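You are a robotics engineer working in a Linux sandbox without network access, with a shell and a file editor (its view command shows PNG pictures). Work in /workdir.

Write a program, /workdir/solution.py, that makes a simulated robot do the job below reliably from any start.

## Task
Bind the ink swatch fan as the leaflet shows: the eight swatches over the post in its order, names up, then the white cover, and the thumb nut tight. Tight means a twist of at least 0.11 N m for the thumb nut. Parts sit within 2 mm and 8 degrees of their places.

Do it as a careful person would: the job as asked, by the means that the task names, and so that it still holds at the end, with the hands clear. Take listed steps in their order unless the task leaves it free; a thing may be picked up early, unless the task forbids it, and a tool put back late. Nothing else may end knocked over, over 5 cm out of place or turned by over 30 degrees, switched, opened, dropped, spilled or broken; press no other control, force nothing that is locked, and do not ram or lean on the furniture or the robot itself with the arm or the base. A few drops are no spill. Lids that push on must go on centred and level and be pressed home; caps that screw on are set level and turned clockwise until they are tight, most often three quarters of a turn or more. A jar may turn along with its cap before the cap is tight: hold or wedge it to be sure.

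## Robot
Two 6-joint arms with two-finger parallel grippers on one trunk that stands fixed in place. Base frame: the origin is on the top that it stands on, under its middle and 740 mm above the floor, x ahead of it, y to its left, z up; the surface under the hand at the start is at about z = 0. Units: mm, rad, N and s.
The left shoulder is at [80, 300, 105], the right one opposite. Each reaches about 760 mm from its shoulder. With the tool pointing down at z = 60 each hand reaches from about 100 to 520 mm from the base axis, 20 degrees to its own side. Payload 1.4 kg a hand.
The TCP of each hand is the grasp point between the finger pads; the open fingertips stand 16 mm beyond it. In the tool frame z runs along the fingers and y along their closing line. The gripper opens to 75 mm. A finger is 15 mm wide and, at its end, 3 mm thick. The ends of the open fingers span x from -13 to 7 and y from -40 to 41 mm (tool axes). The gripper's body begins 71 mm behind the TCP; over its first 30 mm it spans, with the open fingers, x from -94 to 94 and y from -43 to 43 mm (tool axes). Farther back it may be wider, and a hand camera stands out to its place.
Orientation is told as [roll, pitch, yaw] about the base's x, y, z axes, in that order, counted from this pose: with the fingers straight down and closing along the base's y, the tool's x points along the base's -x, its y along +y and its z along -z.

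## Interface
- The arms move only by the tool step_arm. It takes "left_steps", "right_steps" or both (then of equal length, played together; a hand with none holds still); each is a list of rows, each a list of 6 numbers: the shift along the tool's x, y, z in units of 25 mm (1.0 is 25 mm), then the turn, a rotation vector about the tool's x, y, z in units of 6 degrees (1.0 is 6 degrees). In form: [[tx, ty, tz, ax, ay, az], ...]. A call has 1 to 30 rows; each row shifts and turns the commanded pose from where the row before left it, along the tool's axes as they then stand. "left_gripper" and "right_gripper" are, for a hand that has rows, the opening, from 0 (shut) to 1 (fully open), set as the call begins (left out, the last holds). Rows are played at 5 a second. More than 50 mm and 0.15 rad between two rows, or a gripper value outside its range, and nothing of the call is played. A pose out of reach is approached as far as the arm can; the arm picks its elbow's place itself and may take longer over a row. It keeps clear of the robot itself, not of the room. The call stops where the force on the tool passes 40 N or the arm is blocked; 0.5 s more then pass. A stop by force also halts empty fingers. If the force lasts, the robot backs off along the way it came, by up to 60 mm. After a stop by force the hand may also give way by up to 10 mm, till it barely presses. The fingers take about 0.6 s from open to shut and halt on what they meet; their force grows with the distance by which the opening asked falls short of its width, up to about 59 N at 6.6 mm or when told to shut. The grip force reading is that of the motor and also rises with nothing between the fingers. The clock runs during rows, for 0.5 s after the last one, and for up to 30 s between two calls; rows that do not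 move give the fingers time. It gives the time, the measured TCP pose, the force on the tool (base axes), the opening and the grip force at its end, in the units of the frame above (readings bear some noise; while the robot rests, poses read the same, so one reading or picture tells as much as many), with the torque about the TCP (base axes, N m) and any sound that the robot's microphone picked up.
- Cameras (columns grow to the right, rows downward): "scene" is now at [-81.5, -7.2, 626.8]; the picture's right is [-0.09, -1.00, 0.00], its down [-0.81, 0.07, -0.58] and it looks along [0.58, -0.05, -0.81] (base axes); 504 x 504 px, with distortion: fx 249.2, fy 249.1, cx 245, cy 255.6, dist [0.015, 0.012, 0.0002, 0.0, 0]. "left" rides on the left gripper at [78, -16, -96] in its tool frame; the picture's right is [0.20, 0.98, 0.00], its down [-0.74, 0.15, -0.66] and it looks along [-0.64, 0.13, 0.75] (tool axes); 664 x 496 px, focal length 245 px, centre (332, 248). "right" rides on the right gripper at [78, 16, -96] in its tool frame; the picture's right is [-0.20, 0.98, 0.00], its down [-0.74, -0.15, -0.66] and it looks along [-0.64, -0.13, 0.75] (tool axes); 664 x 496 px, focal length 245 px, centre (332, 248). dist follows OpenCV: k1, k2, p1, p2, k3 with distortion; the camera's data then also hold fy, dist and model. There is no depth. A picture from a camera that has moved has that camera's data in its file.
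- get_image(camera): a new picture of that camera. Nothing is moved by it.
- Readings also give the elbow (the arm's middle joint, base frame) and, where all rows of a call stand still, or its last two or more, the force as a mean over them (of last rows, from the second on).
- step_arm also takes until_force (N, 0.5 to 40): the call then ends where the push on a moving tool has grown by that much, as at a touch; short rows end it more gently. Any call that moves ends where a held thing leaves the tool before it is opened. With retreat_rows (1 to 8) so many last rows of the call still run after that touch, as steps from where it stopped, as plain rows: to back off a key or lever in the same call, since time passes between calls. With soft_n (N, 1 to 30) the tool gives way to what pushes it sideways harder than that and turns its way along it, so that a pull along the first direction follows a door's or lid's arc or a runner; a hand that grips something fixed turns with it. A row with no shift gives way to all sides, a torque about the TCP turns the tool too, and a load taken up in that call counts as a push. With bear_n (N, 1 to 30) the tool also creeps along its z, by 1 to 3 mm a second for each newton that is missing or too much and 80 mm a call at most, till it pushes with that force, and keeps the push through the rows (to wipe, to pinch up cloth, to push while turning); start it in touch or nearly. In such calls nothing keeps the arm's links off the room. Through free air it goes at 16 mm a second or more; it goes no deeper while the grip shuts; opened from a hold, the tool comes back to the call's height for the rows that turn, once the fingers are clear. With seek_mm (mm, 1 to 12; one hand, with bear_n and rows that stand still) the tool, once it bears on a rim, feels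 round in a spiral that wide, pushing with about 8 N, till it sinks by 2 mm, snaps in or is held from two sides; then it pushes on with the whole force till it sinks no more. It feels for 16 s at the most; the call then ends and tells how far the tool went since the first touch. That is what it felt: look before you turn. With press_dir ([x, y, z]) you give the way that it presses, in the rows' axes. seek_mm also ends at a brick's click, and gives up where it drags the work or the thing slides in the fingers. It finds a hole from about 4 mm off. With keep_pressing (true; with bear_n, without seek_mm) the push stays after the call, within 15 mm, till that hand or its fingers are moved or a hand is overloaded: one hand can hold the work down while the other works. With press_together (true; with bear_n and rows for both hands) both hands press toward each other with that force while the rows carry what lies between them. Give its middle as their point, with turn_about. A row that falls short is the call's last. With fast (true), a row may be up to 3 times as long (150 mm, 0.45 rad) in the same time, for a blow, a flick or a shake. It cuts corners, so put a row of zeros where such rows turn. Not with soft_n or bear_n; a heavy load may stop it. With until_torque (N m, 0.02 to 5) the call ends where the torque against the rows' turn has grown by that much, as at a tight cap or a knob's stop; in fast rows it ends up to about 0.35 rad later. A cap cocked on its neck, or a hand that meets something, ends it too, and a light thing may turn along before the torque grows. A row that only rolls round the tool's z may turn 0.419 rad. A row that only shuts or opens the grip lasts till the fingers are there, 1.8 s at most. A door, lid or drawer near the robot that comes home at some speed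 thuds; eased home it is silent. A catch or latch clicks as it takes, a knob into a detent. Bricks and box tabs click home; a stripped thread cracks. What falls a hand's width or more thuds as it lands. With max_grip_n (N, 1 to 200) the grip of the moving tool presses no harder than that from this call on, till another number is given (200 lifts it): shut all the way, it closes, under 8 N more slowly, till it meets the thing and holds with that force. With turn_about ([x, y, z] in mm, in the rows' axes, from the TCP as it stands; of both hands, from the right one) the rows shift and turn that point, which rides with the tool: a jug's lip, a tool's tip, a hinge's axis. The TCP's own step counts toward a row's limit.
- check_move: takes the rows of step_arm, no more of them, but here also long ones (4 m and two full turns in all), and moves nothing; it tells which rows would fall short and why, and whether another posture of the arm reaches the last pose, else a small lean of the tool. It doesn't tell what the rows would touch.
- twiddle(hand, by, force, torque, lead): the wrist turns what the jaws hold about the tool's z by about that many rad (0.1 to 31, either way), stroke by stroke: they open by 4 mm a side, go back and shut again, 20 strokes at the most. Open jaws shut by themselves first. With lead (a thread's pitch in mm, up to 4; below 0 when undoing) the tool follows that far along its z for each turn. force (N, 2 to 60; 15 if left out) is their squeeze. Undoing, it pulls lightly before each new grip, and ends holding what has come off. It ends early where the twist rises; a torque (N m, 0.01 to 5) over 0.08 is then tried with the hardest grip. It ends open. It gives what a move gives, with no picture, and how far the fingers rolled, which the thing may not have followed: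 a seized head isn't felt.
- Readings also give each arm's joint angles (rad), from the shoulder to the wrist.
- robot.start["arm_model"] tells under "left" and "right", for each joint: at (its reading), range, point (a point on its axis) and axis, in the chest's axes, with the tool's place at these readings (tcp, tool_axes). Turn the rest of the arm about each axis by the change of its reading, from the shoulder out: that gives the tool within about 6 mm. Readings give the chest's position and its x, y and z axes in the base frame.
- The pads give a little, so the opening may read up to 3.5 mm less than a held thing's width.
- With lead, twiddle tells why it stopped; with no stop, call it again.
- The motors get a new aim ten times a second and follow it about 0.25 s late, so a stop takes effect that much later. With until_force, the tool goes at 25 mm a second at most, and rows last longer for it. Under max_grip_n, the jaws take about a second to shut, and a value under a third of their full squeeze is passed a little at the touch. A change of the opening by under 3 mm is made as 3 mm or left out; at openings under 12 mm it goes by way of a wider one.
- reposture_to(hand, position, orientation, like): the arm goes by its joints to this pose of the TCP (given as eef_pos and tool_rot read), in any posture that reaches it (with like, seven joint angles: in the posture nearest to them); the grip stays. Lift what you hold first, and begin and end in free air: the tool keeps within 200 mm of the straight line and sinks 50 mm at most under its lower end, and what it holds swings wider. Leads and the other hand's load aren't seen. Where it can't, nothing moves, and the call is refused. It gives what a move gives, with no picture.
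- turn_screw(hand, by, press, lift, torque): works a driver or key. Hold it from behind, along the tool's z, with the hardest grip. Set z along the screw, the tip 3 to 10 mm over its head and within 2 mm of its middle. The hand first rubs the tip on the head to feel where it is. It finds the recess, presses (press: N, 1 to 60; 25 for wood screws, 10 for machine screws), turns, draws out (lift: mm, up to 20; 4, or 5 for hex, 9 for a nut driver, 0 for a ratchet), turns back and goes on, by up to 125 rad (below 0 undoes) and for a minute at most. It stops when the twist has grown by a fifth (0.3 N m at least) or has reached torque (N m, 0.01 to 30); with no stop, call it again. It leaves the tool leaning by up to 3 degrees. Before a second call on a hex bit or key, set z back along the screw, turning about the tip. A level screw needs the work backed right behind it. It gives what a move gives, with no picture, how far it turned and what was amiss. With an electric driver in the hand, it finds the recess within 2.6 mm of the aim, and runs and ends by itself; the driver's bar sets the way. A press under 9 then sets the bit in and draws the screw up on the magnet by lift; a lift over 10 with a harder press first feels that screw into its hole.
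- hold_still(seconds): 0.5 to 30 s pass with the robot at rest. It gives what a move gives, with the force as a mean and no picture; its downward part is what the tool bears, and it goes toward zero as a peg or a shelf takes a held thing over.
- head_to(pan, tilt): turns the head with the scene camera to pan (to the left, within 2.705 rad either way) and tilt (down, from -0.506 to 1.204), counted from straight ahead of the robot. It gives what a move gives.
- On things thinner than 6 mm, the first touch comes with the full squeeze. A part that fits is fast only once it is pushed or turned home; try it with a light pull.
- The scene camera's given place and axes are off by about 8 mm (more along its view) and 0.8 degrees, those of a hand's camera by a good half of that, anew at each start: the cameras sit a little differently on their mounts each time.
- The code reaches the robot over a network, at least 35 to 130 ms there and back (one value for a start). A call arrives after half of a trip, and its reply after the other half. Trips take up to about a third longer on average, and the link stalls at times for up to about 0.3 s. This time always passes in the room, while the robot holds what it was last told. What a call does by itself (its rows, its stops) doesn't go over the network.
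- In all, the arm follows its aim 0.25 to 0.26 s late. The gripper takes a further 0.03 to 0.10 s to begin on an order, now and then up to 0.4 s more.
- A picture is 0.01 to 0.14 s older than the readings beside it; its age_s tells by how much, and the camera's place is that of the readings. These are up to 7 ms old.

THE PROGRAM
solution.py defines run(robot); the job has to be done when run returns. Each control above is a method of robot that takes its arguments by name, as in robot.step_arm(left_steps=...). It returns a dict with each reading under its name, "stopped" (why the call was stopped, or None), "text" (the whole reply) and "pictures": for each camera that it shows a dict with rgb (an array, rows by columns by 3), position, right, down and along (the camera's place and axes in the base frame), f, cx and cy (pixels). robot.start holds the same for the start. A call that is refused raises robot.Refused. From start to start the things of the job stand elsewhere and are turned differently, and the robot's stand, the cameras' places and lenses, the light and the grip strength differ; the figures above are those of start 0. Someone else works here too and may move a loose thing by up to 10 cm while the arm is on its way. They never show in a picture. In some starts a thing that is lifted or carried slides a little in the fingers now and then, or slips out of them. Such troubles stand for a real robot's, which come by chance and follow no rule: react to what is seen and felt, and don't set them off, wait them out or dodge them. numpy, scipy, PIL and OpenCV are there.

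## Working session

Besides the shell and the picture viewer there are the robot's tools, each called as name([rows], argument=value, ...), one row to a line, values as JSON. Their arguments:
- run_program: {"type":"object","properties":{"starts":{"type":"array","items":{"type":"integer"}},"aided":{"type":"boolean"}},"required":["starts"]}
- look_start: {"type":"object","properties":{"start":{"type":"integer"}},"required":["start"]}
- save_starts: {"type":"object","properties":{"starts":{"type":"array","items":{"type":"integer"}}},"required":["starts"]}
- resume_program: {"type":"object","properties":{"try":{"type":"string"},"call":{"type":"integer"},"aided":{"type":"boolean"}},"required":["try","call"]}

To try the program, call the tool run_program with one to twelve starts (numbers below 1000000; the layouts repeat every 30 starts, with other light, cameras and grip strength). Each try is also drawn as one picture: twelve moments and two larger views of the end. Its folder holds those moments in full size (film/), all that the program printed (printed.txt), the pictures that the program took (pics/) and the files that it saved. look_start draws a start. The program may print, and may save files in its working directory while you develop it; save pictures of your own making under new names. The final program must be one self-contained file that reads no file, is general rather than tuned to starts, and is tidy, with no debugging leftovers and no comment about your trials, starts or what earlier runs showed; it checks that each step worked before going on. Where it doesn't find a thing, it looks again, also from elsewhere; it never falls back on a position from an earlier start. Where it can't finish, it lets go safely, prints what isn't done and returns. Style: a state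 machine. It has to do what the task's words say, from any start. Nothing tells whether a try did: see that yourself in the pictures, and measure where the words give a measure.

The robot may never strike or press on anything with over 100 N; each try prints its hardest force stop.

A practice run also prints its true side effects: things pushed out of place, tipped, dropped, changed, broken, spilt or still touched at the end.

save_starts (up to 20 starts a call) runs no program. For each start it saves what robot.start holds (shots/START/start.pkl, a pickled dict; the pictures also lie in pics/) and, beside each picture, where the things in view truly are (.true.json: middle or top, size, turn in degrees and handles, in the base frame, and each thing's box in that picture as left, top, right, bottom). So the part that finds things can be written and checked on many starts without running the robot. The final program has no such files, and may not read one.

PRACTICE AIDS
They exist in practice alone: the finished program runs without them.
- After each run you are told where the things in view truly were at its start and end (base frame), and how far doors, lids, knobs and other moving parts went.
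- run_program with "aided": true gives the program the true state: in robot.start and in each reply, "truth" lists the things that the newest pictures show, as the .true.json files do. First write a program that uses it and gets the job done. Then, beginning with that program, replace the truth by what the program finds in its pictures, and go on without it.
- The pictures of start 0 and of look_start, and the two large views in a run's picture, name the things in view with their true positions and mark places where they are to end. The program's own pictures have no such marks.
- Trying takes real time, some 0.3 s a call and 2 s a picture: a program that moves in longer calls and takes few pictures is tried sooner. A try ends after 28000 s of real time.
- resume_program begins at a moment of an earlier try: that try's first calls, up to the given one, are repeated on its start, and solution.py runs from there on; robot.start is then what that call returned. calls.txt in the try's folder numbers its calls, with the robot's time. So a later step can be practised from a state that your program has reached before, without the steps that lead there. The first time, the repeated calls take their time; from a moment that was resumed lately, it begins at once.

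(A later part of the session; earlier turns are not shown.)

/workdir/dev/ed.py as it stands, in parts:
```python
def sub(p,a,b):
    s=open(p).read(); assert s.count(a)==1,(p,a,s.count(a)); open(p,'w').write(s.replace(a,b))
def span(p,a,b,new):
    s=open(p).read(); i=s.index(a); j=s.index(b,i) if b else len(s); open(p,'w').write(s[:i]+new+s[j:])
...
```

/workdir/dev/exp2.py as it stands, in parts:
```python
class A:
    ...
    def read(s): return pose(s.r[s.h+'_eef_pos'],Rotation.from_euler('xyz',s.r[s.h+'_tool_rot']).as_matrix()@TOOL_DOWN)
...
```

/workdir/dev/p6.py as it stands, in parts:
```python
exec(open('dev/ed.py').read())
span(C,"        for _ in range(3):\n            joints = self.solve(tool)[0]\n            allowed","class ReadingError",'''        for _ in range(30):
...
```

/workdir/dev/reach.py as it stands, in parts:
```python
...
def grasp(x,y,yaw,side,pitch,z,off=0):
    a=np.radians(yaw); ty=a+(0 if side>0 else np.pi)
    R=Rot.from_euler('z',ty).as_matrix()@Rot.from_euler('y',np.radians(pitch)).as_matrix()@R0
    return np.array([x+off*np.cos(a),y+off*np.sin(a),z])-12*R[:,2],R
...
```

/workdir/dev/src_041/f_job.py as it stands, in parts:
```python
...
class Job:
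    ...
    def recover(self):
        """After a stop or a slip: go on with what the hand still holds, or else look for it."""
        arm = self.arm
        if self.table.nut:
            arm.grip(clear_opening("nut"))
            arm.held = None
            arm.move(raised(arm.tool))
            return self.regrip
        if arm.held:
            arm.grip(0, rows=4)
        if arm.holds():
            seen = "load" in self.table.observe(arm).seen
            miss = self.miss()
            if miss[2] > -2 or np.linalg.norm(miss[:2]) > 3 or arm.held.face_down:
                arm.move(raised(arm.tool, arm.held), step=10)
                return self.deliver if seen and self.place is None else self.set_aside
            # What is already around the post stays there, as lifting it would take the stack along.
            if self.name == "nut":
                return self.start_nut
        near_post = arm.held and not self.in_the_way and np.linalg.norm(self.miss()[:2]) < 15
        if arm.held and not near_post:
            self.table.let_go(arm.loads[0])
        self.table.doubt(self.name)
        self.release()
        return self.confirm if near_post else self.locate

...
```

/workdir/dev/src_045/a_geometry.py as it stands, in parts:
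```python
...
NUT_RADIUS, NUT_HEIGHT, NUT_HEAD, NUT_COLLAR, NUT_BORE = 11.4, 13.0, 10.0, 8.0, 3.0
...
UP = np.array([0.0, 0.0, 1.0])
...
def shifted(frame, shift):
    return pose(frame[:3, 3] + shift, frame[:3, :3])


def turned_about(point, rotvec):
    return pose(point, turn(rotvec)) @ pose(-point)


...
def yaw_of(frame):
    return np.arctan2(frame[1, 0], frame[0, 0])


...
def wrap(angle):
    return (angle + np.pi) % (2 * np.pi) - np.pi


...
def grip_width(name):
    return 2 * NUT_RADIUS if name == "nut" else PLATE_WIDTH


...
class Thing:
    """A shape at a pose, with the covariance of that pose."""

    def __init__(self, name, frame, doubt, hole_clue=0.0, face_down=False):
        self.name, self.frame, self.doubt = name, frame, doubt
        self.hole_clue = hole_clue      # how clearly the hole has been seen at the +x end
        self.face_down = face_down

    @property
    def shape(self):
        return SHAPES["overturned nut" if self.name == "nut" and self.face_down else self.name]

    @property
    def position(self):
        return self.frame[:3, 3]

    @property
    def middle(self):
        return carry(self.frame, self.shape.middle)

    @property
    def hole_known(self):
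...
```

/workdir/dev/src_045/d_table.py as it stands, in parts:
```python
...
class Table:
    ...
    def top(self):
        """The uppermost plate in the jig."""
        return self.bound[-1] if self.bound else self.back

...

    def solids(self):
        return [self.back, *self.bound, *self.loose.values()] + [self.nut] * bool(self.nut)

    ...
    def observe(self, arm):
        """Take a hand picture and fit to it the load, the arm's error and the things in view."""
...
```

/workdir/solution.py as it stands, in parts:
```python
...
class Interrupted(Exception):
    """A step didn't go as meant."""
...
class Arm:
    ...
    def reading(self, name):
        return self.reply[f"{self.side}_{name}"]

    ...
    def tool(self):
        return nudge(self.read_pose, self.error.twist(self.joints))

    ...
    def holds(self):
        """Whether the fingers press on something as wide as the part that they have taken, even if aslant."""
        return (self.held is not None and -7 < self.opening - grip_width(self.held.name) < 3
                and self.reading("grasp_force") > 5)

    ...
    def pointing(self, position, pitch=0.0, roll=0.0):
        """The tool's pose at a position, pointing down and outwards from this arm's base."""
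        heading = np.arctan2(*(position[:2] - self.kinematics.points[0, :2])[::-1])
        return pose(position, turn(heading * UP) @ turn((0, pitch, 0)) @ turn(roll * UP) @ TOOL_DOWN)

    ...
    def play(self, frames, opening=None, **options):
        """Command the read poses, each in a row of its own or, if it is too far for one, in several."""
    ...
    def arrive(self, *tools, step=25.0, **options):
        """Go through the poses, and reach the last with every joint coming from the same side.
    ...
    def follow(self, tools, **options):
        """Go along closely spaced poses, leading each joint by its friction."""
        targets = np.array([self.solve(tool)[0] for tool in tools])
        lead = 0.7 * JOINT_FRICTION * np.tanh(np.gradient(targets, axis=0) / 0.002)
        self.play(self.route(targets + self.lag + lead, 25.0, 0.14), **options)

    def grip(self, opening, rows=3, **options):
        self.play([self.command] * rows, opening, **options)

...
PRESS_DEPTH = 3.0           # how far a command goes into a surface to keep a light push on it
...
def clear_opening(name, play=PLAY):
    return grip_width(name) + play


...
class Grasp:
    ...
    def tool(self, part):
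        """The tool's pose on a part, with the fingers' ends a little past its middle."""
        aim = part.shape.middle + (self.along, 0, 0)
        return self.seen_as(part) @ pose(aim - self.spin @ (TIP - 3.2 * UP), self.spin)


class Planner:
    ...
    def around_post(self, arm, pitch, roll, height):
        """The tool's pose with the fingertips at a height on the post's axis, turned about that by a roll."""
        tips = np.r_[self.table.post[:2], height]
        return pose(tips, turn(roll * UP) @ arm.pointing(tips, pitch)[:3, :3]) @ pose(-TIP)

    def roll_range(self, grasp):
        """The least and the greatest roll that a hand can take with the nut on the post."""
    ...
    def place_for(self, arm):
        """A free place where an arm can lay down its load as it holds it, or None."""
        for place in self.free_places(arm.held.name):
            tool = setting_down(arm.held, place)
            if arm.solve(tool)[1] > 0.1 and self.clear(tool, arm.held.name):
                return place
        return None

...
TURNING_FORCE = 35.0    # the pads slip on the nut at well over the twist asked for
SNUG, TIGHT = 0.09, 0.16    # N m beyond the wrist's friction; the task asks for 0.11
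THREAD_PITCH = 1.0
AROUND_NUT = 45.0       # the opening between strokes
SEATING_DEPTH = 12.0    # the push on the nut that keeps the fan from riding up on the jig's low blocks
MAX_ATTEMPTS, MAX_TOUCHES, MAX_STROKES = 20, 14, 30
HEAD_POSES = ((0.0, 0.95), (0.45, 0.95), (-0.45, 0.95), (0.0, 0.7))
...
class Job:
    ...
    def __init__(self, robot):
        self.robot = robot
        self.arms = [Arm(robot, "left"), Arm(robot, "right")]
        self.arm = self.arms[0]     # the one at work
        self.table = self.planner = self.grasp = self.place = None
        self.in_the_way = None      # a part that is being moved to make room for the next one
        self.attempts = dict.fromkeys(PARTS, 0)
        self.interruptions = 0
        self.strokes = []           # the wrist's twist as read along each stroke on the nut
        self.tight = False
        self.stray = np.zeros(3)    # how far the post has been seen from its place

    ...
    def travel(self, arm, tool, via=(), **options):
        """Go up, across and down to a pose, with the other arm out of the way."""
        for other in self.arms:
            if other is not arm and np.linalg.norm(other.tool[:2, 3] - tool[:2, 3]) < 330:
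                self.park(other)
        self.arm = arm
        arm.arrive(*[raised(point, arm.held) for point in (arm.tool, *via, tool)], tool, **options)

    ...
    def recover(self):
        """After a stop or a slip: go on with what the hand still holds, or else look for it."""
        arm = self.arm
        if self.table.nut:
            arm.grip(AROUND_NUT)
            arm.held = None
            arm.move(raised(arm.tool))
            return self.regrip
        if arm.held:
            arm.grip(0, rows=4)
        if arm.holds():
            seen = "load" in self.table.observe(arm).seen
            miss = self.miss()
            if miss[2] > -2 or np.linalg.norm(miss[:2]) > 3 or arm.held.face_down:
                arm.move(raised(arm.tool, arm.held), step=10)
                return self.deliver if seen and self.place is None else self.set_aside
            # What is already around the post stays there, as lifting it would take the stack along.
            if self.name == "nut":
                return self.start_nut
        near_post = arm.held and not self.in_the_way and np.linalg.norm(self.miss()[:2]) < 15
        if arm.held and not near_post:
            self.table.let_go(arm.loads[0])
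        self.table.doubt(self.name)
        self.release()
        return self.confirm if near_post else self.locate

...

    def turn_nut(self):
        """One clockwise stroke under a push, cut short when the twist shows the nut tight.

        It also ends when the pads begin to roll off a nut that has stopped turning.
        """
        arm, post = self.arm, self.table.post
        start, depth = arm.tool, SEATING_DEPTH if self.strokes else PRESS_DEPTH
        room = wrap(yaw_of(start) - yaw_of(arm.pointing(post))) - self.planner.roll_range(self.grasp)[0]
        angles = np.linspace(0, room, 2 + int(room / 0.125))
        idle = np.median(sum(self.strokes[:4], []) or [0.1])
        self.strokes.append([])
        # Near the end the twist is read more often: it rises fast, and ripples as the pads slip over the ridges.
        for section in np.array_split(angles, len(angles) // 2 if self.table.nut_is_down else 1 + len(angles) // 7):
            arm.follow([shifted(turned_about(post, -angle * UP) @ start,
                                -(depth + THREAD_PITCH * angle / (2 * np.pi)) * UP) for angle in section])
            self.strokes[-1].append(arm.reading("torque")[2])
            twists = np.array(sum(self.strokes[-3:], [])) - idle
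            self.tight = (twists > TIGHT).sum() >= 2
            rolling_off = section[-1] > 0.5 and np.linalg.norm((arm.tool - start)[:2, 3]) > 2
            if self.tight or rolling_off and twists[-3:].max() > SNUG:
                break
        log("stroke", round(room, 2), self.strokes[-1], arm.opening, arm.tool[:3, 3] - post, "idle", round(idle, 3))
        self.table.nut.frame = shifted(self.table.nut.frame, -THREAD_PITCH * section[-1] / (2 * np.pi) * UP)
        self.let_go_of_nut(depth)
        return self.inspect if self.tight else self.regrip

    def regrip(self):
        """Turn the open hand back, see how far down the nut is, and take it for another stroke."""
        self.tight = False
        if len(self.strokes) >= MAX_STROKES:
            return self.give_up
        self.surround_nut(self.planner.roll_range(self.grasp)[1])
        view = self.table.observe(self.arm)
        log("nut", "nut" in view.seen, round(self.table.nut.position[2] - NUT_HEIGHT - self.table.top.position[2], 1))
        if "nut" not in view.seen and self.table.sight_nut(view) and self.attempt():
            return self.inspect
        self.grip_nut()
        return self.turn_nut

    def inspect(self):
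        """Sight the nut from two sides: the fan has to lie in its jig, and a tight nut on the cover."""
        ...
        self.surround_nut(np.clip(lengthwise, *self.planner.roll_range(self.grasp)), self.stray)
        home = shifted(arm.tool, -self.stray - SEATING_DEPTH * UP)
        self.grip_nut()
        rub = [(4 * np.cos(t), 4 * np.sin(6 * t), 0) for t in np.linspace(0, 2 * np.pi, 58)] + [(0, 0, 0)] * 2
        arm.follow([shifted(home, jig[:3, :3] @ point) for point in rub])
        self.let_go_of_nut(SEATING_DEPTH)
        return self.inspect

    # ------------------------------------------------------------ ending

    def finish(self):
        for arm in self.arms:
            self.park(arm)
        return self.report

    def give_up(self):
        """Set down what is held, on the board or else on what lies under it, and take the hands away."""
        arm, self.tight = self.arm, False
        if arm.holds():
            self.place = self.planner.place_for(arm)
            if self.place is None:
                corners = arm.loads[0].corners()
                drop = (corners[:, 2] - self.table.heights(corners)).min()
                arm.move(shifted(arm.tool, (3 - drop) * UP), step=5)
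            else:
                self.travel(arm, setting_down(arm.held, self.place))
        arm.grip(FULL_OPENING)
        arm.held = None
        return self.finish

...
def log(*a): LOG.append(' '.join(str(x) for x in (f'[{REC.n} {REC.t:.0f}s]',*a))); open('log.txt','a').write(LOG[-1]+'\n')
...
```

```bash
cd /workdir && rm -r src && cp -r dev/src_041 src && cat > /tmp/ed1.py <<'EOF'
exec(open('dev/ed.py').read())
sub(D,'''    def solids(self):''','''    @property
    def nut_gap(self):
        """How high the nut on the post stands over the cover."""
        return self.nut.position[2] - NUT_HEIGHT - self.top.position[2]

    def solids(self):''')
sub(F,'''THREAD_PITCH = 1.0
''','''THREAD_PITCH = 1.0
AROUND_NUT = 45.0       # the opening between strokes
SEATING_DEPTH = 12.0    # the push on the nut that keeps the fan from riding up on the jig's low blocks
''')
sub(F,'''            arm.grip(clear_opening("nut"))
            arm.held = None''','''            arm.grip(AROUND_NUT)
            arm.held = None''')
span(F,'    def turn_nut(self):','    # ------------------------------------------------------------ ending','''    def turn_nut(self):
        """One clockwise stroke under a push, cut short when the twist shows the nut tight.

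        It also ends when the pads begin to roll off a nut that has stopped turning.
        """
        arm, post = self.arm, self.table.post
        start, depth = arm.tool, SEATING_DEPTH if self.strokes else PRESS_DEPTH
        room = wrap(yaw_of(start) - yaw_of(arm.pointing(post))) - self.planner.roll_range(self.grasp)[0]
        angles = np.linspace(0, room, 2 + int(room / 0.125))
        idle = np.median(sum(self.strokes[:4], []) or [0.1])
        # Near the end the twist is read more often: it rises fast, and ripples as the pads slip over the ridges.
        near_end = self.table.nut_gap < 1.2 or max(sum(self.strokes[-1:], [0])) > idle + SNUG
        self.strokes.append([])
        for section in np.array_split(angles, len(angles) // 2 if near_end else 1 + len(angles) // 7):
            arm.follow([shifted(turned_about(post, -angle * UP) @ start,
                                -(depth + THREAD_PITCH * angle / (2 * np.pi)) * UP) for angle in section])
            self.strokes[-1].append(arm.reading("torque")[2])
            twists = np.array(sum(self.strokes[-3:], [])) - idle
            self.tight = (twists > TIGHT).sum() >= 2
            rolling_off = section[-1] > 0.5 and np.linalg.norm((arm.tool - start)[:2, 3]) > 2
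            if self.tight or rolling_off and twists[-3:].max() > SNUG:
                break
        log("stroke", round(room, 2), self.strokes[-1], arm.opening, arm.tool[:3, 3] - post, "idle", round(idle, 3))
        self.table.nut.frame = shifted(self.table.nut.frame, -THREAD_PITCH * section[-1] / (2 * np.pi) * UP)
        arm.play([arm.command, shifted(arm.command, (depth - PRESS_DEPTH) * UP)], AROUND_NUT)
        return self.regrip

    def regrip(self):
        """Turn the open hand back and look at the nut: it is done, or is taken for another stroke."""
        arm, nut = self.arm, self.table.nut
        last_roll = self.planner.roll_range(self.grasp)[1]

        def around(roll, lift=0.0):
            return self.planner.around_post(arm, self.grasp.pitch, roll, nut.position[2] - 6 + lift)

        if np.linalg.norm(arm.tool[:3, 3] - around(0)[:3, 3]) > 15:
            self.travel(arm, around(0, 20), opening=AROUND_NUT)
        roll = wrap(yaw_of(arm.tool) - yaw_of(around(0)))
        arm.follow([around(r, 3) for r in np.linspace(roll, last_roll, 3 + int(abs(last_roll - roll) / 0.13))])
        arm.arrive(around(last_roll))
        seen = "nut" in self.table.observe(arm).seen
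        log("nut", seen, round(self.table.nut_gap, 1), arm.tool[:3, 3] - around(last_roll)[:3, 3])
        if seen and self.tight and self.table.nut_gap < 2:
            return self.finish
        self.tight = False
        if len(self.strokes) >= MAX_STROKES:
            return self.give_up
        arm.grip(0, rows=4, max_grip_n=TURNING_FORCE)
        if abs(arm.opening - grip_width("nut")) > 3:
            raise Interrupted("the nut isn't between the fingers")
        return self.turn_nut

''')
sub(F,'''        arm = self.arm
        if arm.holds():
            self.place = self.planner.place_for(arm)''','''        arm, self.tight = self.arm, False
        if arm.holds():
            self.place = self.planner.place_for(arm)''')
EOF
python3 /tmp/ed1.py && grep -n "def turned_about" -A4 src/a_geometry.py && grep -n "def clear_opening" -A5 src/*.py && python3 dev/final.py && wc solution.py && cat src/d_table.py
```

```text
95:def turned_about(point, rotvec):
96-    return pose(point, turn(rotvec)) @ pose(-point)
97-
98-
99-def twist_between(start, end):
src/e_plan.py:23:def clear_opening(name, play=PLAY):
src/e_plan.py-24-    return grip_width(name) + play
src/e_plan.py-25-
src/e_plan.py-26-
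src/e_plan.py-27-@functools.lru_cache(maxsize=None)
src/e_plan.py-28-def gripper_points(width, opening):
undefined set()
2162 lines
  2161  12415 105182 solution.py


# ---------------------------------------------------------------- what is on the table

PARTS = ORDER + ("nut",)
SURPRISE = floating(6, 1.5)                 # how far off a pose may be if its picture doesn't fit
ON_POST = spread(0.25, 0.25, 1, 0.2, 0.2, 0.1)
CLOSE_RANGE = 280.0
IN_HAND = spread(1.5, 0.3, 1.2, 0.5, 2, 0.5)    # a part between the pads, in the tool's axes
SLIPPED = spread(8, 0.5, 10, 8, 12, 1)
TILTED = spread(4, 4, 4, 10, 5, 4)              # a plate that rests on something, in its own axes
FOOTPRINT = grid(np.linspace(-0.48, 0.48, 13), np.linspace(-0.46, 0.46, 5), 0).reshape(-1, 3)
SLOPES = grid(0.7 * np.arange(-2, 3), 1.4 * np.arange(-2, 3), 0).reshape(-1, 3)


def pinched(held):
    """A held part's pose in the tool frame, centred between the pads and a plate squared to them."""
    frame = held.frame
    if held.name != "nut":
        side = frame[:3, 1] * np.sign(frame[1, 1])
        frame = nudge(frame, np.r_[0, 0, 0, np.cross(side, (0, 1, 0))])
    return shifted(frame, (0, -frame[1, 3], 0))


def looks_right(view, part, match, occluders=()):
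    return match.agreement >= 0.6 and colour_share(view, part, occluders) > 0.5


def is_the_other(view, part, things):
    """Whether a pale plate that was known before has now been fitted to the other pale one."""
    if part.name not in PALE or not part.hole_known:
        return False
    other, = set(PALE) - {part.name}
    face = face_of(view, part, things)
    return face == FACES[other] or face != FACES[part.name] and any(
        thing.name == other and np.linalg.norm(thing.position - part.position) < 6 for thing in things)


def refit(view, part, guesses, occluders):
    """Fit a part from several guesses at its pose and doubt: the best copy and its match, or None."""
    fits = []
    for frame, doubt in guesses:
        trial = part.at(frame, doubt)
        match_colours(view, [trial], doubt, False, occluders)
        match = fit_outlines(view, FIXED, [trial], 5, occluders)[1][part.name]
        if looks_right(view, trial, match, occluders) and not is_the_other(view, trial, occluders):
            fits.append((trial, match))
            if match.agreement > 0.85 and match.count > 0.6 * len(part.shape.points):
                break
    return max(fits, key=lambda fit: fit[1].hits, default=None)


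class Sighting:
    """A fit of a hand camera's pose, and of the landmarks in its view, to a picture."""

    def __init__(self, view, tool, doubt, surprise, table, occluders):
        view.carrier, self.surprise = tool, surprise
        self.things = [thing.at(thing.frame) for thing in table.landmarks()
                       if view.sees(carry(thing.frame, thing.shape.points)).sum() > 10]
        landmarks = [thing for thing in self.things if thing.doubt is not ROUGHLY and not thing.leans]
        if surprise.any():
            match_colours(view, [thing for thing in landmarks if thing.doubt is not FIXED],
                          doubt + surprise, True, occluders)
        self.remaining, self.matches = fit_outlines(view, doubt + surprise, landmarks, 8, occluders, tool)
        self.carrier = view.carrier
        hits, count = np.sum([(0, 0)] + [(match.hits, match.count) for match in self.matches.values()], 0)
        self.share = hits / max(count, 80) - 0.03 * surprise.any()


class Table:
    """The board with its jig, the parts that lie loose and those that are bound."""

    def __init__(self, jig):
        self.place_jig(jig)
        self.loose, self.bound = {}, []
        self.nut = None         # once it is on the post
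        self.scores = {}        # of the finds that await a closer look
        self.rejected = []      # finds that a closer look didn't bear out
        self.last_places = {}   # where each part was last seen or let go of

    def place_jig(self, jig):
        self.jig = flat_pose(*jig[:2, 3], BACK_TOP, yaw_of(jig))
        self.board = Thing("board", shifted(self.jig, (BOARD_TOP - BACK_TOP) * UP), lying(0.3, 0.05))
        self.fixtures = [Thing(name, shifted(self.jig, (REST_TOP - BACK_TOP) * UP), FIXED)
                         for name in ("blocks", "bars")]
        self.back = Thing("back", self.jig, lying(0.2, 0.1))
        self.post = carry(self.jig, (HOLE_AT, 0, POST_TOP - BACK_TOP))

    @property
    def top(self):
        """The uppermost plate in the jig."""
        return self.bound[-1] if self.bound else self.back

    @property
    def nut_gap(self):
        """How high the nut on the post stands over the cover."""
        return self.nut.position[2] - NUT_HEIGHT - self.top.position[2]

    def solids(self):
        return [self.back, *self.bound, *self.loose.values()] + [self.nut] * bool(self.nut)

    def landmarks(self):
        return [self.board, *self.fixtures, self.top, *self.loose.values()] + [self.nut] * bool(self.nut)

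    def behind_board(self, points):
        """How far points lie beyond the board's far edge, where the leaflet stands."""
        return (points - self.jig[:3, 3]) @ self.jig[:3, 1] * np.sign(self.jig[0, 1]) - BOARD_WIDTH / 2

    def heights(self, points, without=None):
        """The height of whatever stands at each point, with some room around it."""
        local = carry(inverse(self.jig), points)[..., :2]
        along, across = np.abs(local).T
        layers = [BOARD_TOP * ((along < BOARD_LENGTH / 2 + 2) & (across < BOARD_WIDTH / 2 + 2)),
                  REST_TOP * (np.abs(local[:, None] - BARS) < BAR_SIZE / 2 + 2).all(2).any(1),
                  REST_TOP * ((np.abs(along - 55) < 12) & (across < 26)),
                  self.top.position[2] * ((along < 62) & (across < 21)),
                  POST_TOP * (np.hypot(local[:, 0] - HOLE_AT, across) < 7),
                  PIN_TOP * (np.hypot(local[:, 0] - PIN_AT[0], across - PIN_AT[1]) < 7),
                  np.clip((self.behind_board(points) - LEAFLET_GAP) / np.tan(LEAFLET_LEAN), 0, LEAFLET_HEIGHT)]
        layers += [thing.position[2] * thing.covers(points, 3)
                   for thing in self.loose.values() if thing.name != without]
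        return np.max(layers, 0)

    def resting(self, name, places, yaw):
        """The poses in which a part comes to rest when it is let down at places, turned by a yaw."""
        size, spin = SHAPES[name].size, turn(yaw * UP)
        foot = FOOTPRINT * size * (0.1 if name == "nut" else 1)
        floor = self.heights((places[:, None] + foot @ spin.T).reshape(-1, 3), name).reshape(len(places), 1, -1)
        slopes = np.zeros((len(places), 1, 3))
        for step in (0.3, 0.1, 0.03):
            trials = slopes + step * SLOPES
            middles = (floor - trials @ foot.T).max(2) + 2 * (trials ** 2).sum(2)
            slopes = np.take_along_axis(trials, middles.argmin(1)[:, None, None], 1)
        tops = (floor - slopes @ foot.T).max((1, 2)) + size[2]
        tilts = turn(np.cross(np.arctan(slopes[:, 0]), UP))
        return np.array([pose((*place[:2], top), spin @ tilt) for place, top, tilt in zip(places, tops, tilts)])

    def settle(self, part):
        """Level a part that lies level on the table, the board, its bars or the stack; tells whether it does."""
        floors = np.r_[0, BOARD_TOP, REST_TOP, self.heights(part.position[None], part.name)] + part.shape.size[2]
        floor = floors[np.abs(floors - part.position[2]).argmin()]
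        lean, gap = (10, 4) if part.name == "nut" else (2.5, 1.5)
        level = tilt_of(part.frame) < np.radians(lean) and abs(floor - part.position[2]) < gap
        if level:
            part.frame = flat_pose(*part.position[:2], floor, yaw_of(part.frame))
        return level

    def find_missing(self, view):
        """Search a picture for the parts that aren't bound and whose places aren't known."""
        for name in sorted(PARTS[len(self.bound):], key=lambda name: name in PALE):
            if name in self.loose and self.loose[name].doubt is not ROUGHLY:
                continue
            middle, reach = self.jig[:2, 3] - (48, 0), (222, 430)
            if name in self.last_places:
                middle, reach = self.last_places[name], (170, 170)
            height = (BOARD_TOP if name == "nut" else REST_TOP) + SHAPES[name].size[2]
            points = grid(*(np.arange(at - span, at + span, CELL) for at, span in zip(middle, reach)), height)
            taken = ([thing for thing in self.solids() if thing.name != name]
                     + [thing for thing in self.rejected if thing.name == name])
            score, frame = search_plane(view, name, points, taken)
            log("find", name, round(score, 2), frame[:2, 3])
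            if score > self.scores.get(name, 0.3):
                self.scores[name] = score
                self.loose[name] = Thing(name, frame, ROUGHLY)

    def guesses(self, view, part):
        """The likeliest poses, with their doubts, at which a part may have come to rest near its place."""
        places = part.position + grid(*[np.arange(-70, 71, 10.0)] * 2, 0).reshape(-1, 3)
        turns = np.radians([0] if part.name == "nut" else np.arange(-45, 46, 7.5))
        frames = np.vstack([self.resting(part.name, places, yaw_of(part.frame) + by) for by in turns])
        scores = rate_poses(view, part, frames)
        ends = frames[:, None, :3, 3] + np.array([[-50], [50]]) * frames[:, None, :3, 0]
        for _ in range(4):
            best = scores.argmax()
            scores[(np.linalg.norm(ends - ends[best], axis=2) < 15).all(1)] = -np.inf
            if tilt_of(frames[best]) < 0.01:
                yield frames[best], lying(5, 4)
            if part.name != "nut":
                yield frames[best], in_axes(frames[best], TILTED)

    def let_go(self, part):
        """Note that a part has left the fingers at a pose, and so lies about under that."""
        frame, = self.resting(part.name, part.position[None], yaw_of(part.frame))
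        self.loose[part.name] = Thing(part.name, frame, ROUGHLY, min(part.hole_clue, 0.4), part.face_down)
        self.last_places[part.name] = part.position

    def doubt(self, name):
        if name in self.loose:
            self.loose[name].doubt = ROUGHLY

    def reject(self, name):
        self.scores.pop(name, None)
        if name in self.loose:
            self.rejected.append(self.loose.pop(name))

    def swap_pale(self):
        """The grey swatch and the cover have been taken for each other."""
        places = [self.loose.pop(name, None) for name in PALE]
        for name, place in zip(PALE[::-1], places):
            self.last_places.pop(name, None)
            if place and name in PARTS[len(self.bound):]:
                self.loose[name] = Thing(name, place.frame, ROUGHLY)
                self.scores[name] = 1.0

    def scene_view(self, picture):
        """A later scene picture, lined up on the board."""
        view = View(picture)
        view.balance(self.board, self.solids())
        fit_outlines(view, floating(8, 0.8), [self.board.at(self.board.frame)], 8, self.solids())
        return view

    def accept(self, view, seat):
        """Count a part as bound if a picture shows it at its place."""
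        is_nut = seat.name == "nut"
        seen = seat.at(shifted(seat.frame, 5 * is_nut * UP), ON_POST if is_nut else lying(1, 1))
        _, matches = fit_outlines(view, FIXED, [seen], 5)
        shift, turned = np.split(twist_between(seat.frame, seen.frame), 2)
        log("accept", matches[seat.name].hits, matches[seat.name].count, colour_share(view, seen), is_nut or face_of(view, seen), shift, np.degrees(turned))
        match = matches[seat.name]
        if not (match.hits > 0.5 * max(match.count, 50) and colour_share(view, seen) > (0.5 if is_nut else 0.85)
                and np.linalg.norm(shift[:2]) < 2.5 and abs(turned[2]) < np.radians(4)):
            return False
        if is_nut:
            self.loose.pop("nut", None)
            self.nut = seen
            return True
        if face_of(view, seen) != FACES[seat.name]:
            return False
        # A plate that is perched on the post or a pin leaves the outline of the one under it in view.
        rival = refit(view, seat, self.guesses(view, seat), ())
        log("rival", rival and (rival[1].hits, round(np.abs(rival[0].corners() - seen.corners()).max(), 1)))
        if rival and rival[1].hits > match.hits + 10 and np.abs(rival[0].corners() - seen.corners()).max() > 9:
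            return False
        seat.frame = flat_pose(*seen.position[:2], seat.position[2], yaw_of(seen.frame))
        self.loose.pop(seat.name, None)
        self.bound.append(seat)
        return True

    def observe(self, arm):
        """Take a hand picture and fit to it the load, the arm's error and the things in view."""
        view = arm.view()
        doubt = arm.error.advance(arm.joints)
        view.carrier = arm.tool
        view.balance(self.board, self.solids() + arm.loads)
        if arm.held:
            self.fit_load(arm, view)
        occluders = self.solids() + arm.loads
        fits = []
        for surprise in (0 * SURPRISE, SURPRISE):
            fits.append(Sighting(view, arm.tool, doubt, surprise, self, occluders))
            if fits[-1].share > 0.9:
                break
        best = max(fits, key=lambda fit: fit.share)
        view.carrier = best.carrier
        view.debug = dict(total=np.sum([(0, 0)] + [(m.hits, m.count) for m in best.matches.values()], 0), matches=best.matches, innovation=twist_between(arm.tool, view.carrier), tries=len(fits), things=best.things, joints=arm.joints, twist=twist_between(arm.read_pose, view.carrier), remaining=best.remaining, doubt=doubt, holes={})
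        if best.share < 0.5:
            return view
        view.seen.add("table")
        arm.error.learn(twist_between(arm.read_pose, view.carrier), doubt, best.surprise, best.remaining)
        for thing in best.things:
            match = best.matches.get(thing.name, Match(thing.shape))
            if self.nut and thing.name == "nut" and looks_right(view, thing, match):
                self.nut.frame = flat_pose(*self.post[:2], thing.position[2], 0)
                view.seen.add("nut")
            elif thing.name in self.loose and np.linalg.norm(thing.position - view.eye) < CLOSE_RANGE:
                self.update(view, thing, match, occluders)
        if "mixed up" in view.seen:
            self.swap_pale()
        return view

    def update(self, view, part, match, occluders):
        """Take in what a picture shows at a loose part's place."""
        stored, fit = self.loose[part.name], (part, match)
        if not looks_right(view, part, match, occluders) or is_the_other(view, part, occluders):
            in_view = find_edges(view, stored, 1, () if stored.doubt is ROUGHLY else occluders)[0]
            if len(in_view) < 0.5 * stored.shape.rim.sum() or stored.shape.ends[in_view].sum() < 10:
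                return
            fit = refit(view, stored, self.guesses(view, stored), occluders)
            log("refit", stored.name, fit and (fit[1].hits, fit[1].count, tw(twist_between(stored.frame, fit[0].frame))))
        self.scores.pop(stored.name, None)
        part = self.read_nut(view, stored, fit, occluders) if stored.name == "nut" else fit and fit[0]
        if not part:
            return self.doubt(stored.name)
        if part.name != "nut":
            part.doubt = CLOSELY if self.settle(part) else ASKEW
            self.read_face(view, part, occluders)
        self.loose[part.name] = part
        view.seen.add(part.name)
        if part.hole_known:
            self.last_places[part.name] = part.position

    def read_nut(self, view, stored, fit, occluders):
        """The nut whichever way up it lies, or a stand-in if it doesn't lie level; None if it isn't there."""
        if not (fit and fit[1].agreement > 0.9):
            # Seen aslant, the nut's rims lie close together: try it a little nearer and farther, too.
            frame, _ = next(self.guesses(view, stored), (stored.frame, None))
            away = (frame[:3, 3] - view.eye) * (1, 1, 0)
            guesses = [(shifted(frame, by * away / np.linalg.norm(away)), lying(2, 1)) for by in (0, 3, -3, 6, -6, 9)]
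            fits = [fit] + [refit(view, Thing("nut", frame, ROUGHLY, face_down=face_down), guesses, occluders)
                            for face_down in (False, True)]
            fit = max(filter(None, fits), key=lambda fit: fit[1].hits - 12 * fit[0].face_down, default=None)
            log("nut face", fit and (fit[0].face_down, fit[1].hits))
        if fit and self.settle(fit[0]):
            return fit[0].at(fit[0].frame, CLOSELY)
        middle = brass_patch(view, stored.middle) if len(self.bound) == len(ORDER) else None
        if middle is None:
            return None
        ring = np.pad(round_edge(0, NUT_RADIUS + 3, 1, 36)[0], ((0, 0), (0, 1)))
        for _ in range(2):
            heights = self.heights(middle + ring, "nut")
            if not stored.leans:
                sight = middle - view.eye
                middle = view.eye + sight * (heights.min() + NUT_RADIUS - view.eye[2]) / sight[2]
        slope = (heights - heights.mean()) @ ring
        # With nothing to lean on, it stands on its rim and has to be turned.
        on_rim = not (slope.any() or np.ptp(self.heights(middle + 1.5 * ring, "nut")))
        nut = Thing("nut", flat_pose(*middle, np.arctan2(slope[1], slope[0])), LEANING, face_down=on_rim)
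        return nut.at(shifted(nut.frame, -nut.shape.middle))

    @staticmethod
    def read_face(view, plate, occluders):
        """See which face a plate shows, and weigh up which end has the hole."""
        face = face_of(view, plate, occluders)
        view.debug["holes"][plate.name] = (face, round(float(hole_evidence(view, plate, occluders)), 2))
        its_own = face in ("blank", FACES[plate.name])
        if its_own:
            plate.face_down = face == "blank"
        if its_own or plate.hole_known:
            clue = plate.hole_clue + hole_evidence(view, plate, occluders)
            plate.hole_clue = min(abs(clue), 1.0)
            if clue < 0:
                plate.frame = plate.frame @ HALF_TURN
        elif face and plate.name in PALE:
            view.seen.add("mixed up")

    @staticmethod
    def fit_load(arm, view):
        """Fit the held part, which may have slid or tipped between the pads."""
        close, tool = view.with_fingers(), view.carrier
        if arm.held.leans:
            if brass_patch(close, carry(tool, arm.held.middle)) is not None:
                view.seen.add("load")
            return

        def fit(frame, doubt, reach):
            load = arm.held.at(frame, doubt)
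            return load, fit_outlines(close, FIXED, [load], reach)[1][load.name]

        for slipped in (False, True):
            guess = arm.held.at(tool @ (arm.held.frame if slipped else pinched(arm.held)))
            doubt = in_axes(tool, IN_HAND)
            if slipped:
                slip = in_axes(tool if guess.name == "nut" else guess.frame, SLIPPED)
                match_colours(close, [guess], slip, False)
                doubt = doubt + slip / 9
            load, match = fit(guess.frame, doubt, 5)
            if not match.shows_bore:
                # A plate's end has an upper and a lower edge; the hole tells which one was matched.
                for other in [fit(load.frame @ pose((along, 0, 0)), doubt, 2) for along in (-2.5, 2.5)]:
                    if other[1].shows_bore and other[1].hits > match.hits - 4:
                        load, match = other
            view.load_match = match.hits, match.count, bool(match.shows_bore), round(float(colour_share(close, load)), 2)
            if looks_right(close, load, match):
                arm.held.frame = inverse(close.carrier) @ load.frame
                view.seen.add("load")
                return


def survey(picture):
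    """Map the table from a scene picture; None if the jig isn't in it."""
    view = View(picture)
    ahead = grid(np.arange(260.0, 380.0, 8), np.arange(-100.0, 100.0, 8), BOARD_TOP).reshape(-1, 3)
    view.board_colour = lit_colour(view.sample(view.project(ahead)))
    score, frame = search_plane(view, "back", grid(np.arange(140, 500, CELL), np.arange(-260, 260, CELL), BACK_TOP))
    if score < 0.3:
        return None
    back = Thing("back", frame, lying(3, 3))
    fit_outlines(view, FIXED, [back], 2)
    table = Table(back.frame)
    view.balance(table.board, [back])
    table.find_missing(view)
    for part in table.loose.values():
        part.doubt = lying(3, 3)
        fit_outlines(view, FIXED, [part], 3, table.solids())
    board = table.board.at(table.board.frame, lying(4, 2))
    parts = [thing.at(thing.frame, lying(5, 3)) for thing in table.loose.values()]
    things = [board, back, *parts]
    _, matches = fit_outlines(view, spread(0.02, 0.02, 12, 0.6, 0.6, 0.01), things, 5, things)
    table.place_jig(board.frame)
    for part in parts:
        part.doubt = ABOUT if part.name != "nut" and matches[part.name].agreement > 0.7 else ROUGHLY
        table.loose[part.name] = part
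    return table
```

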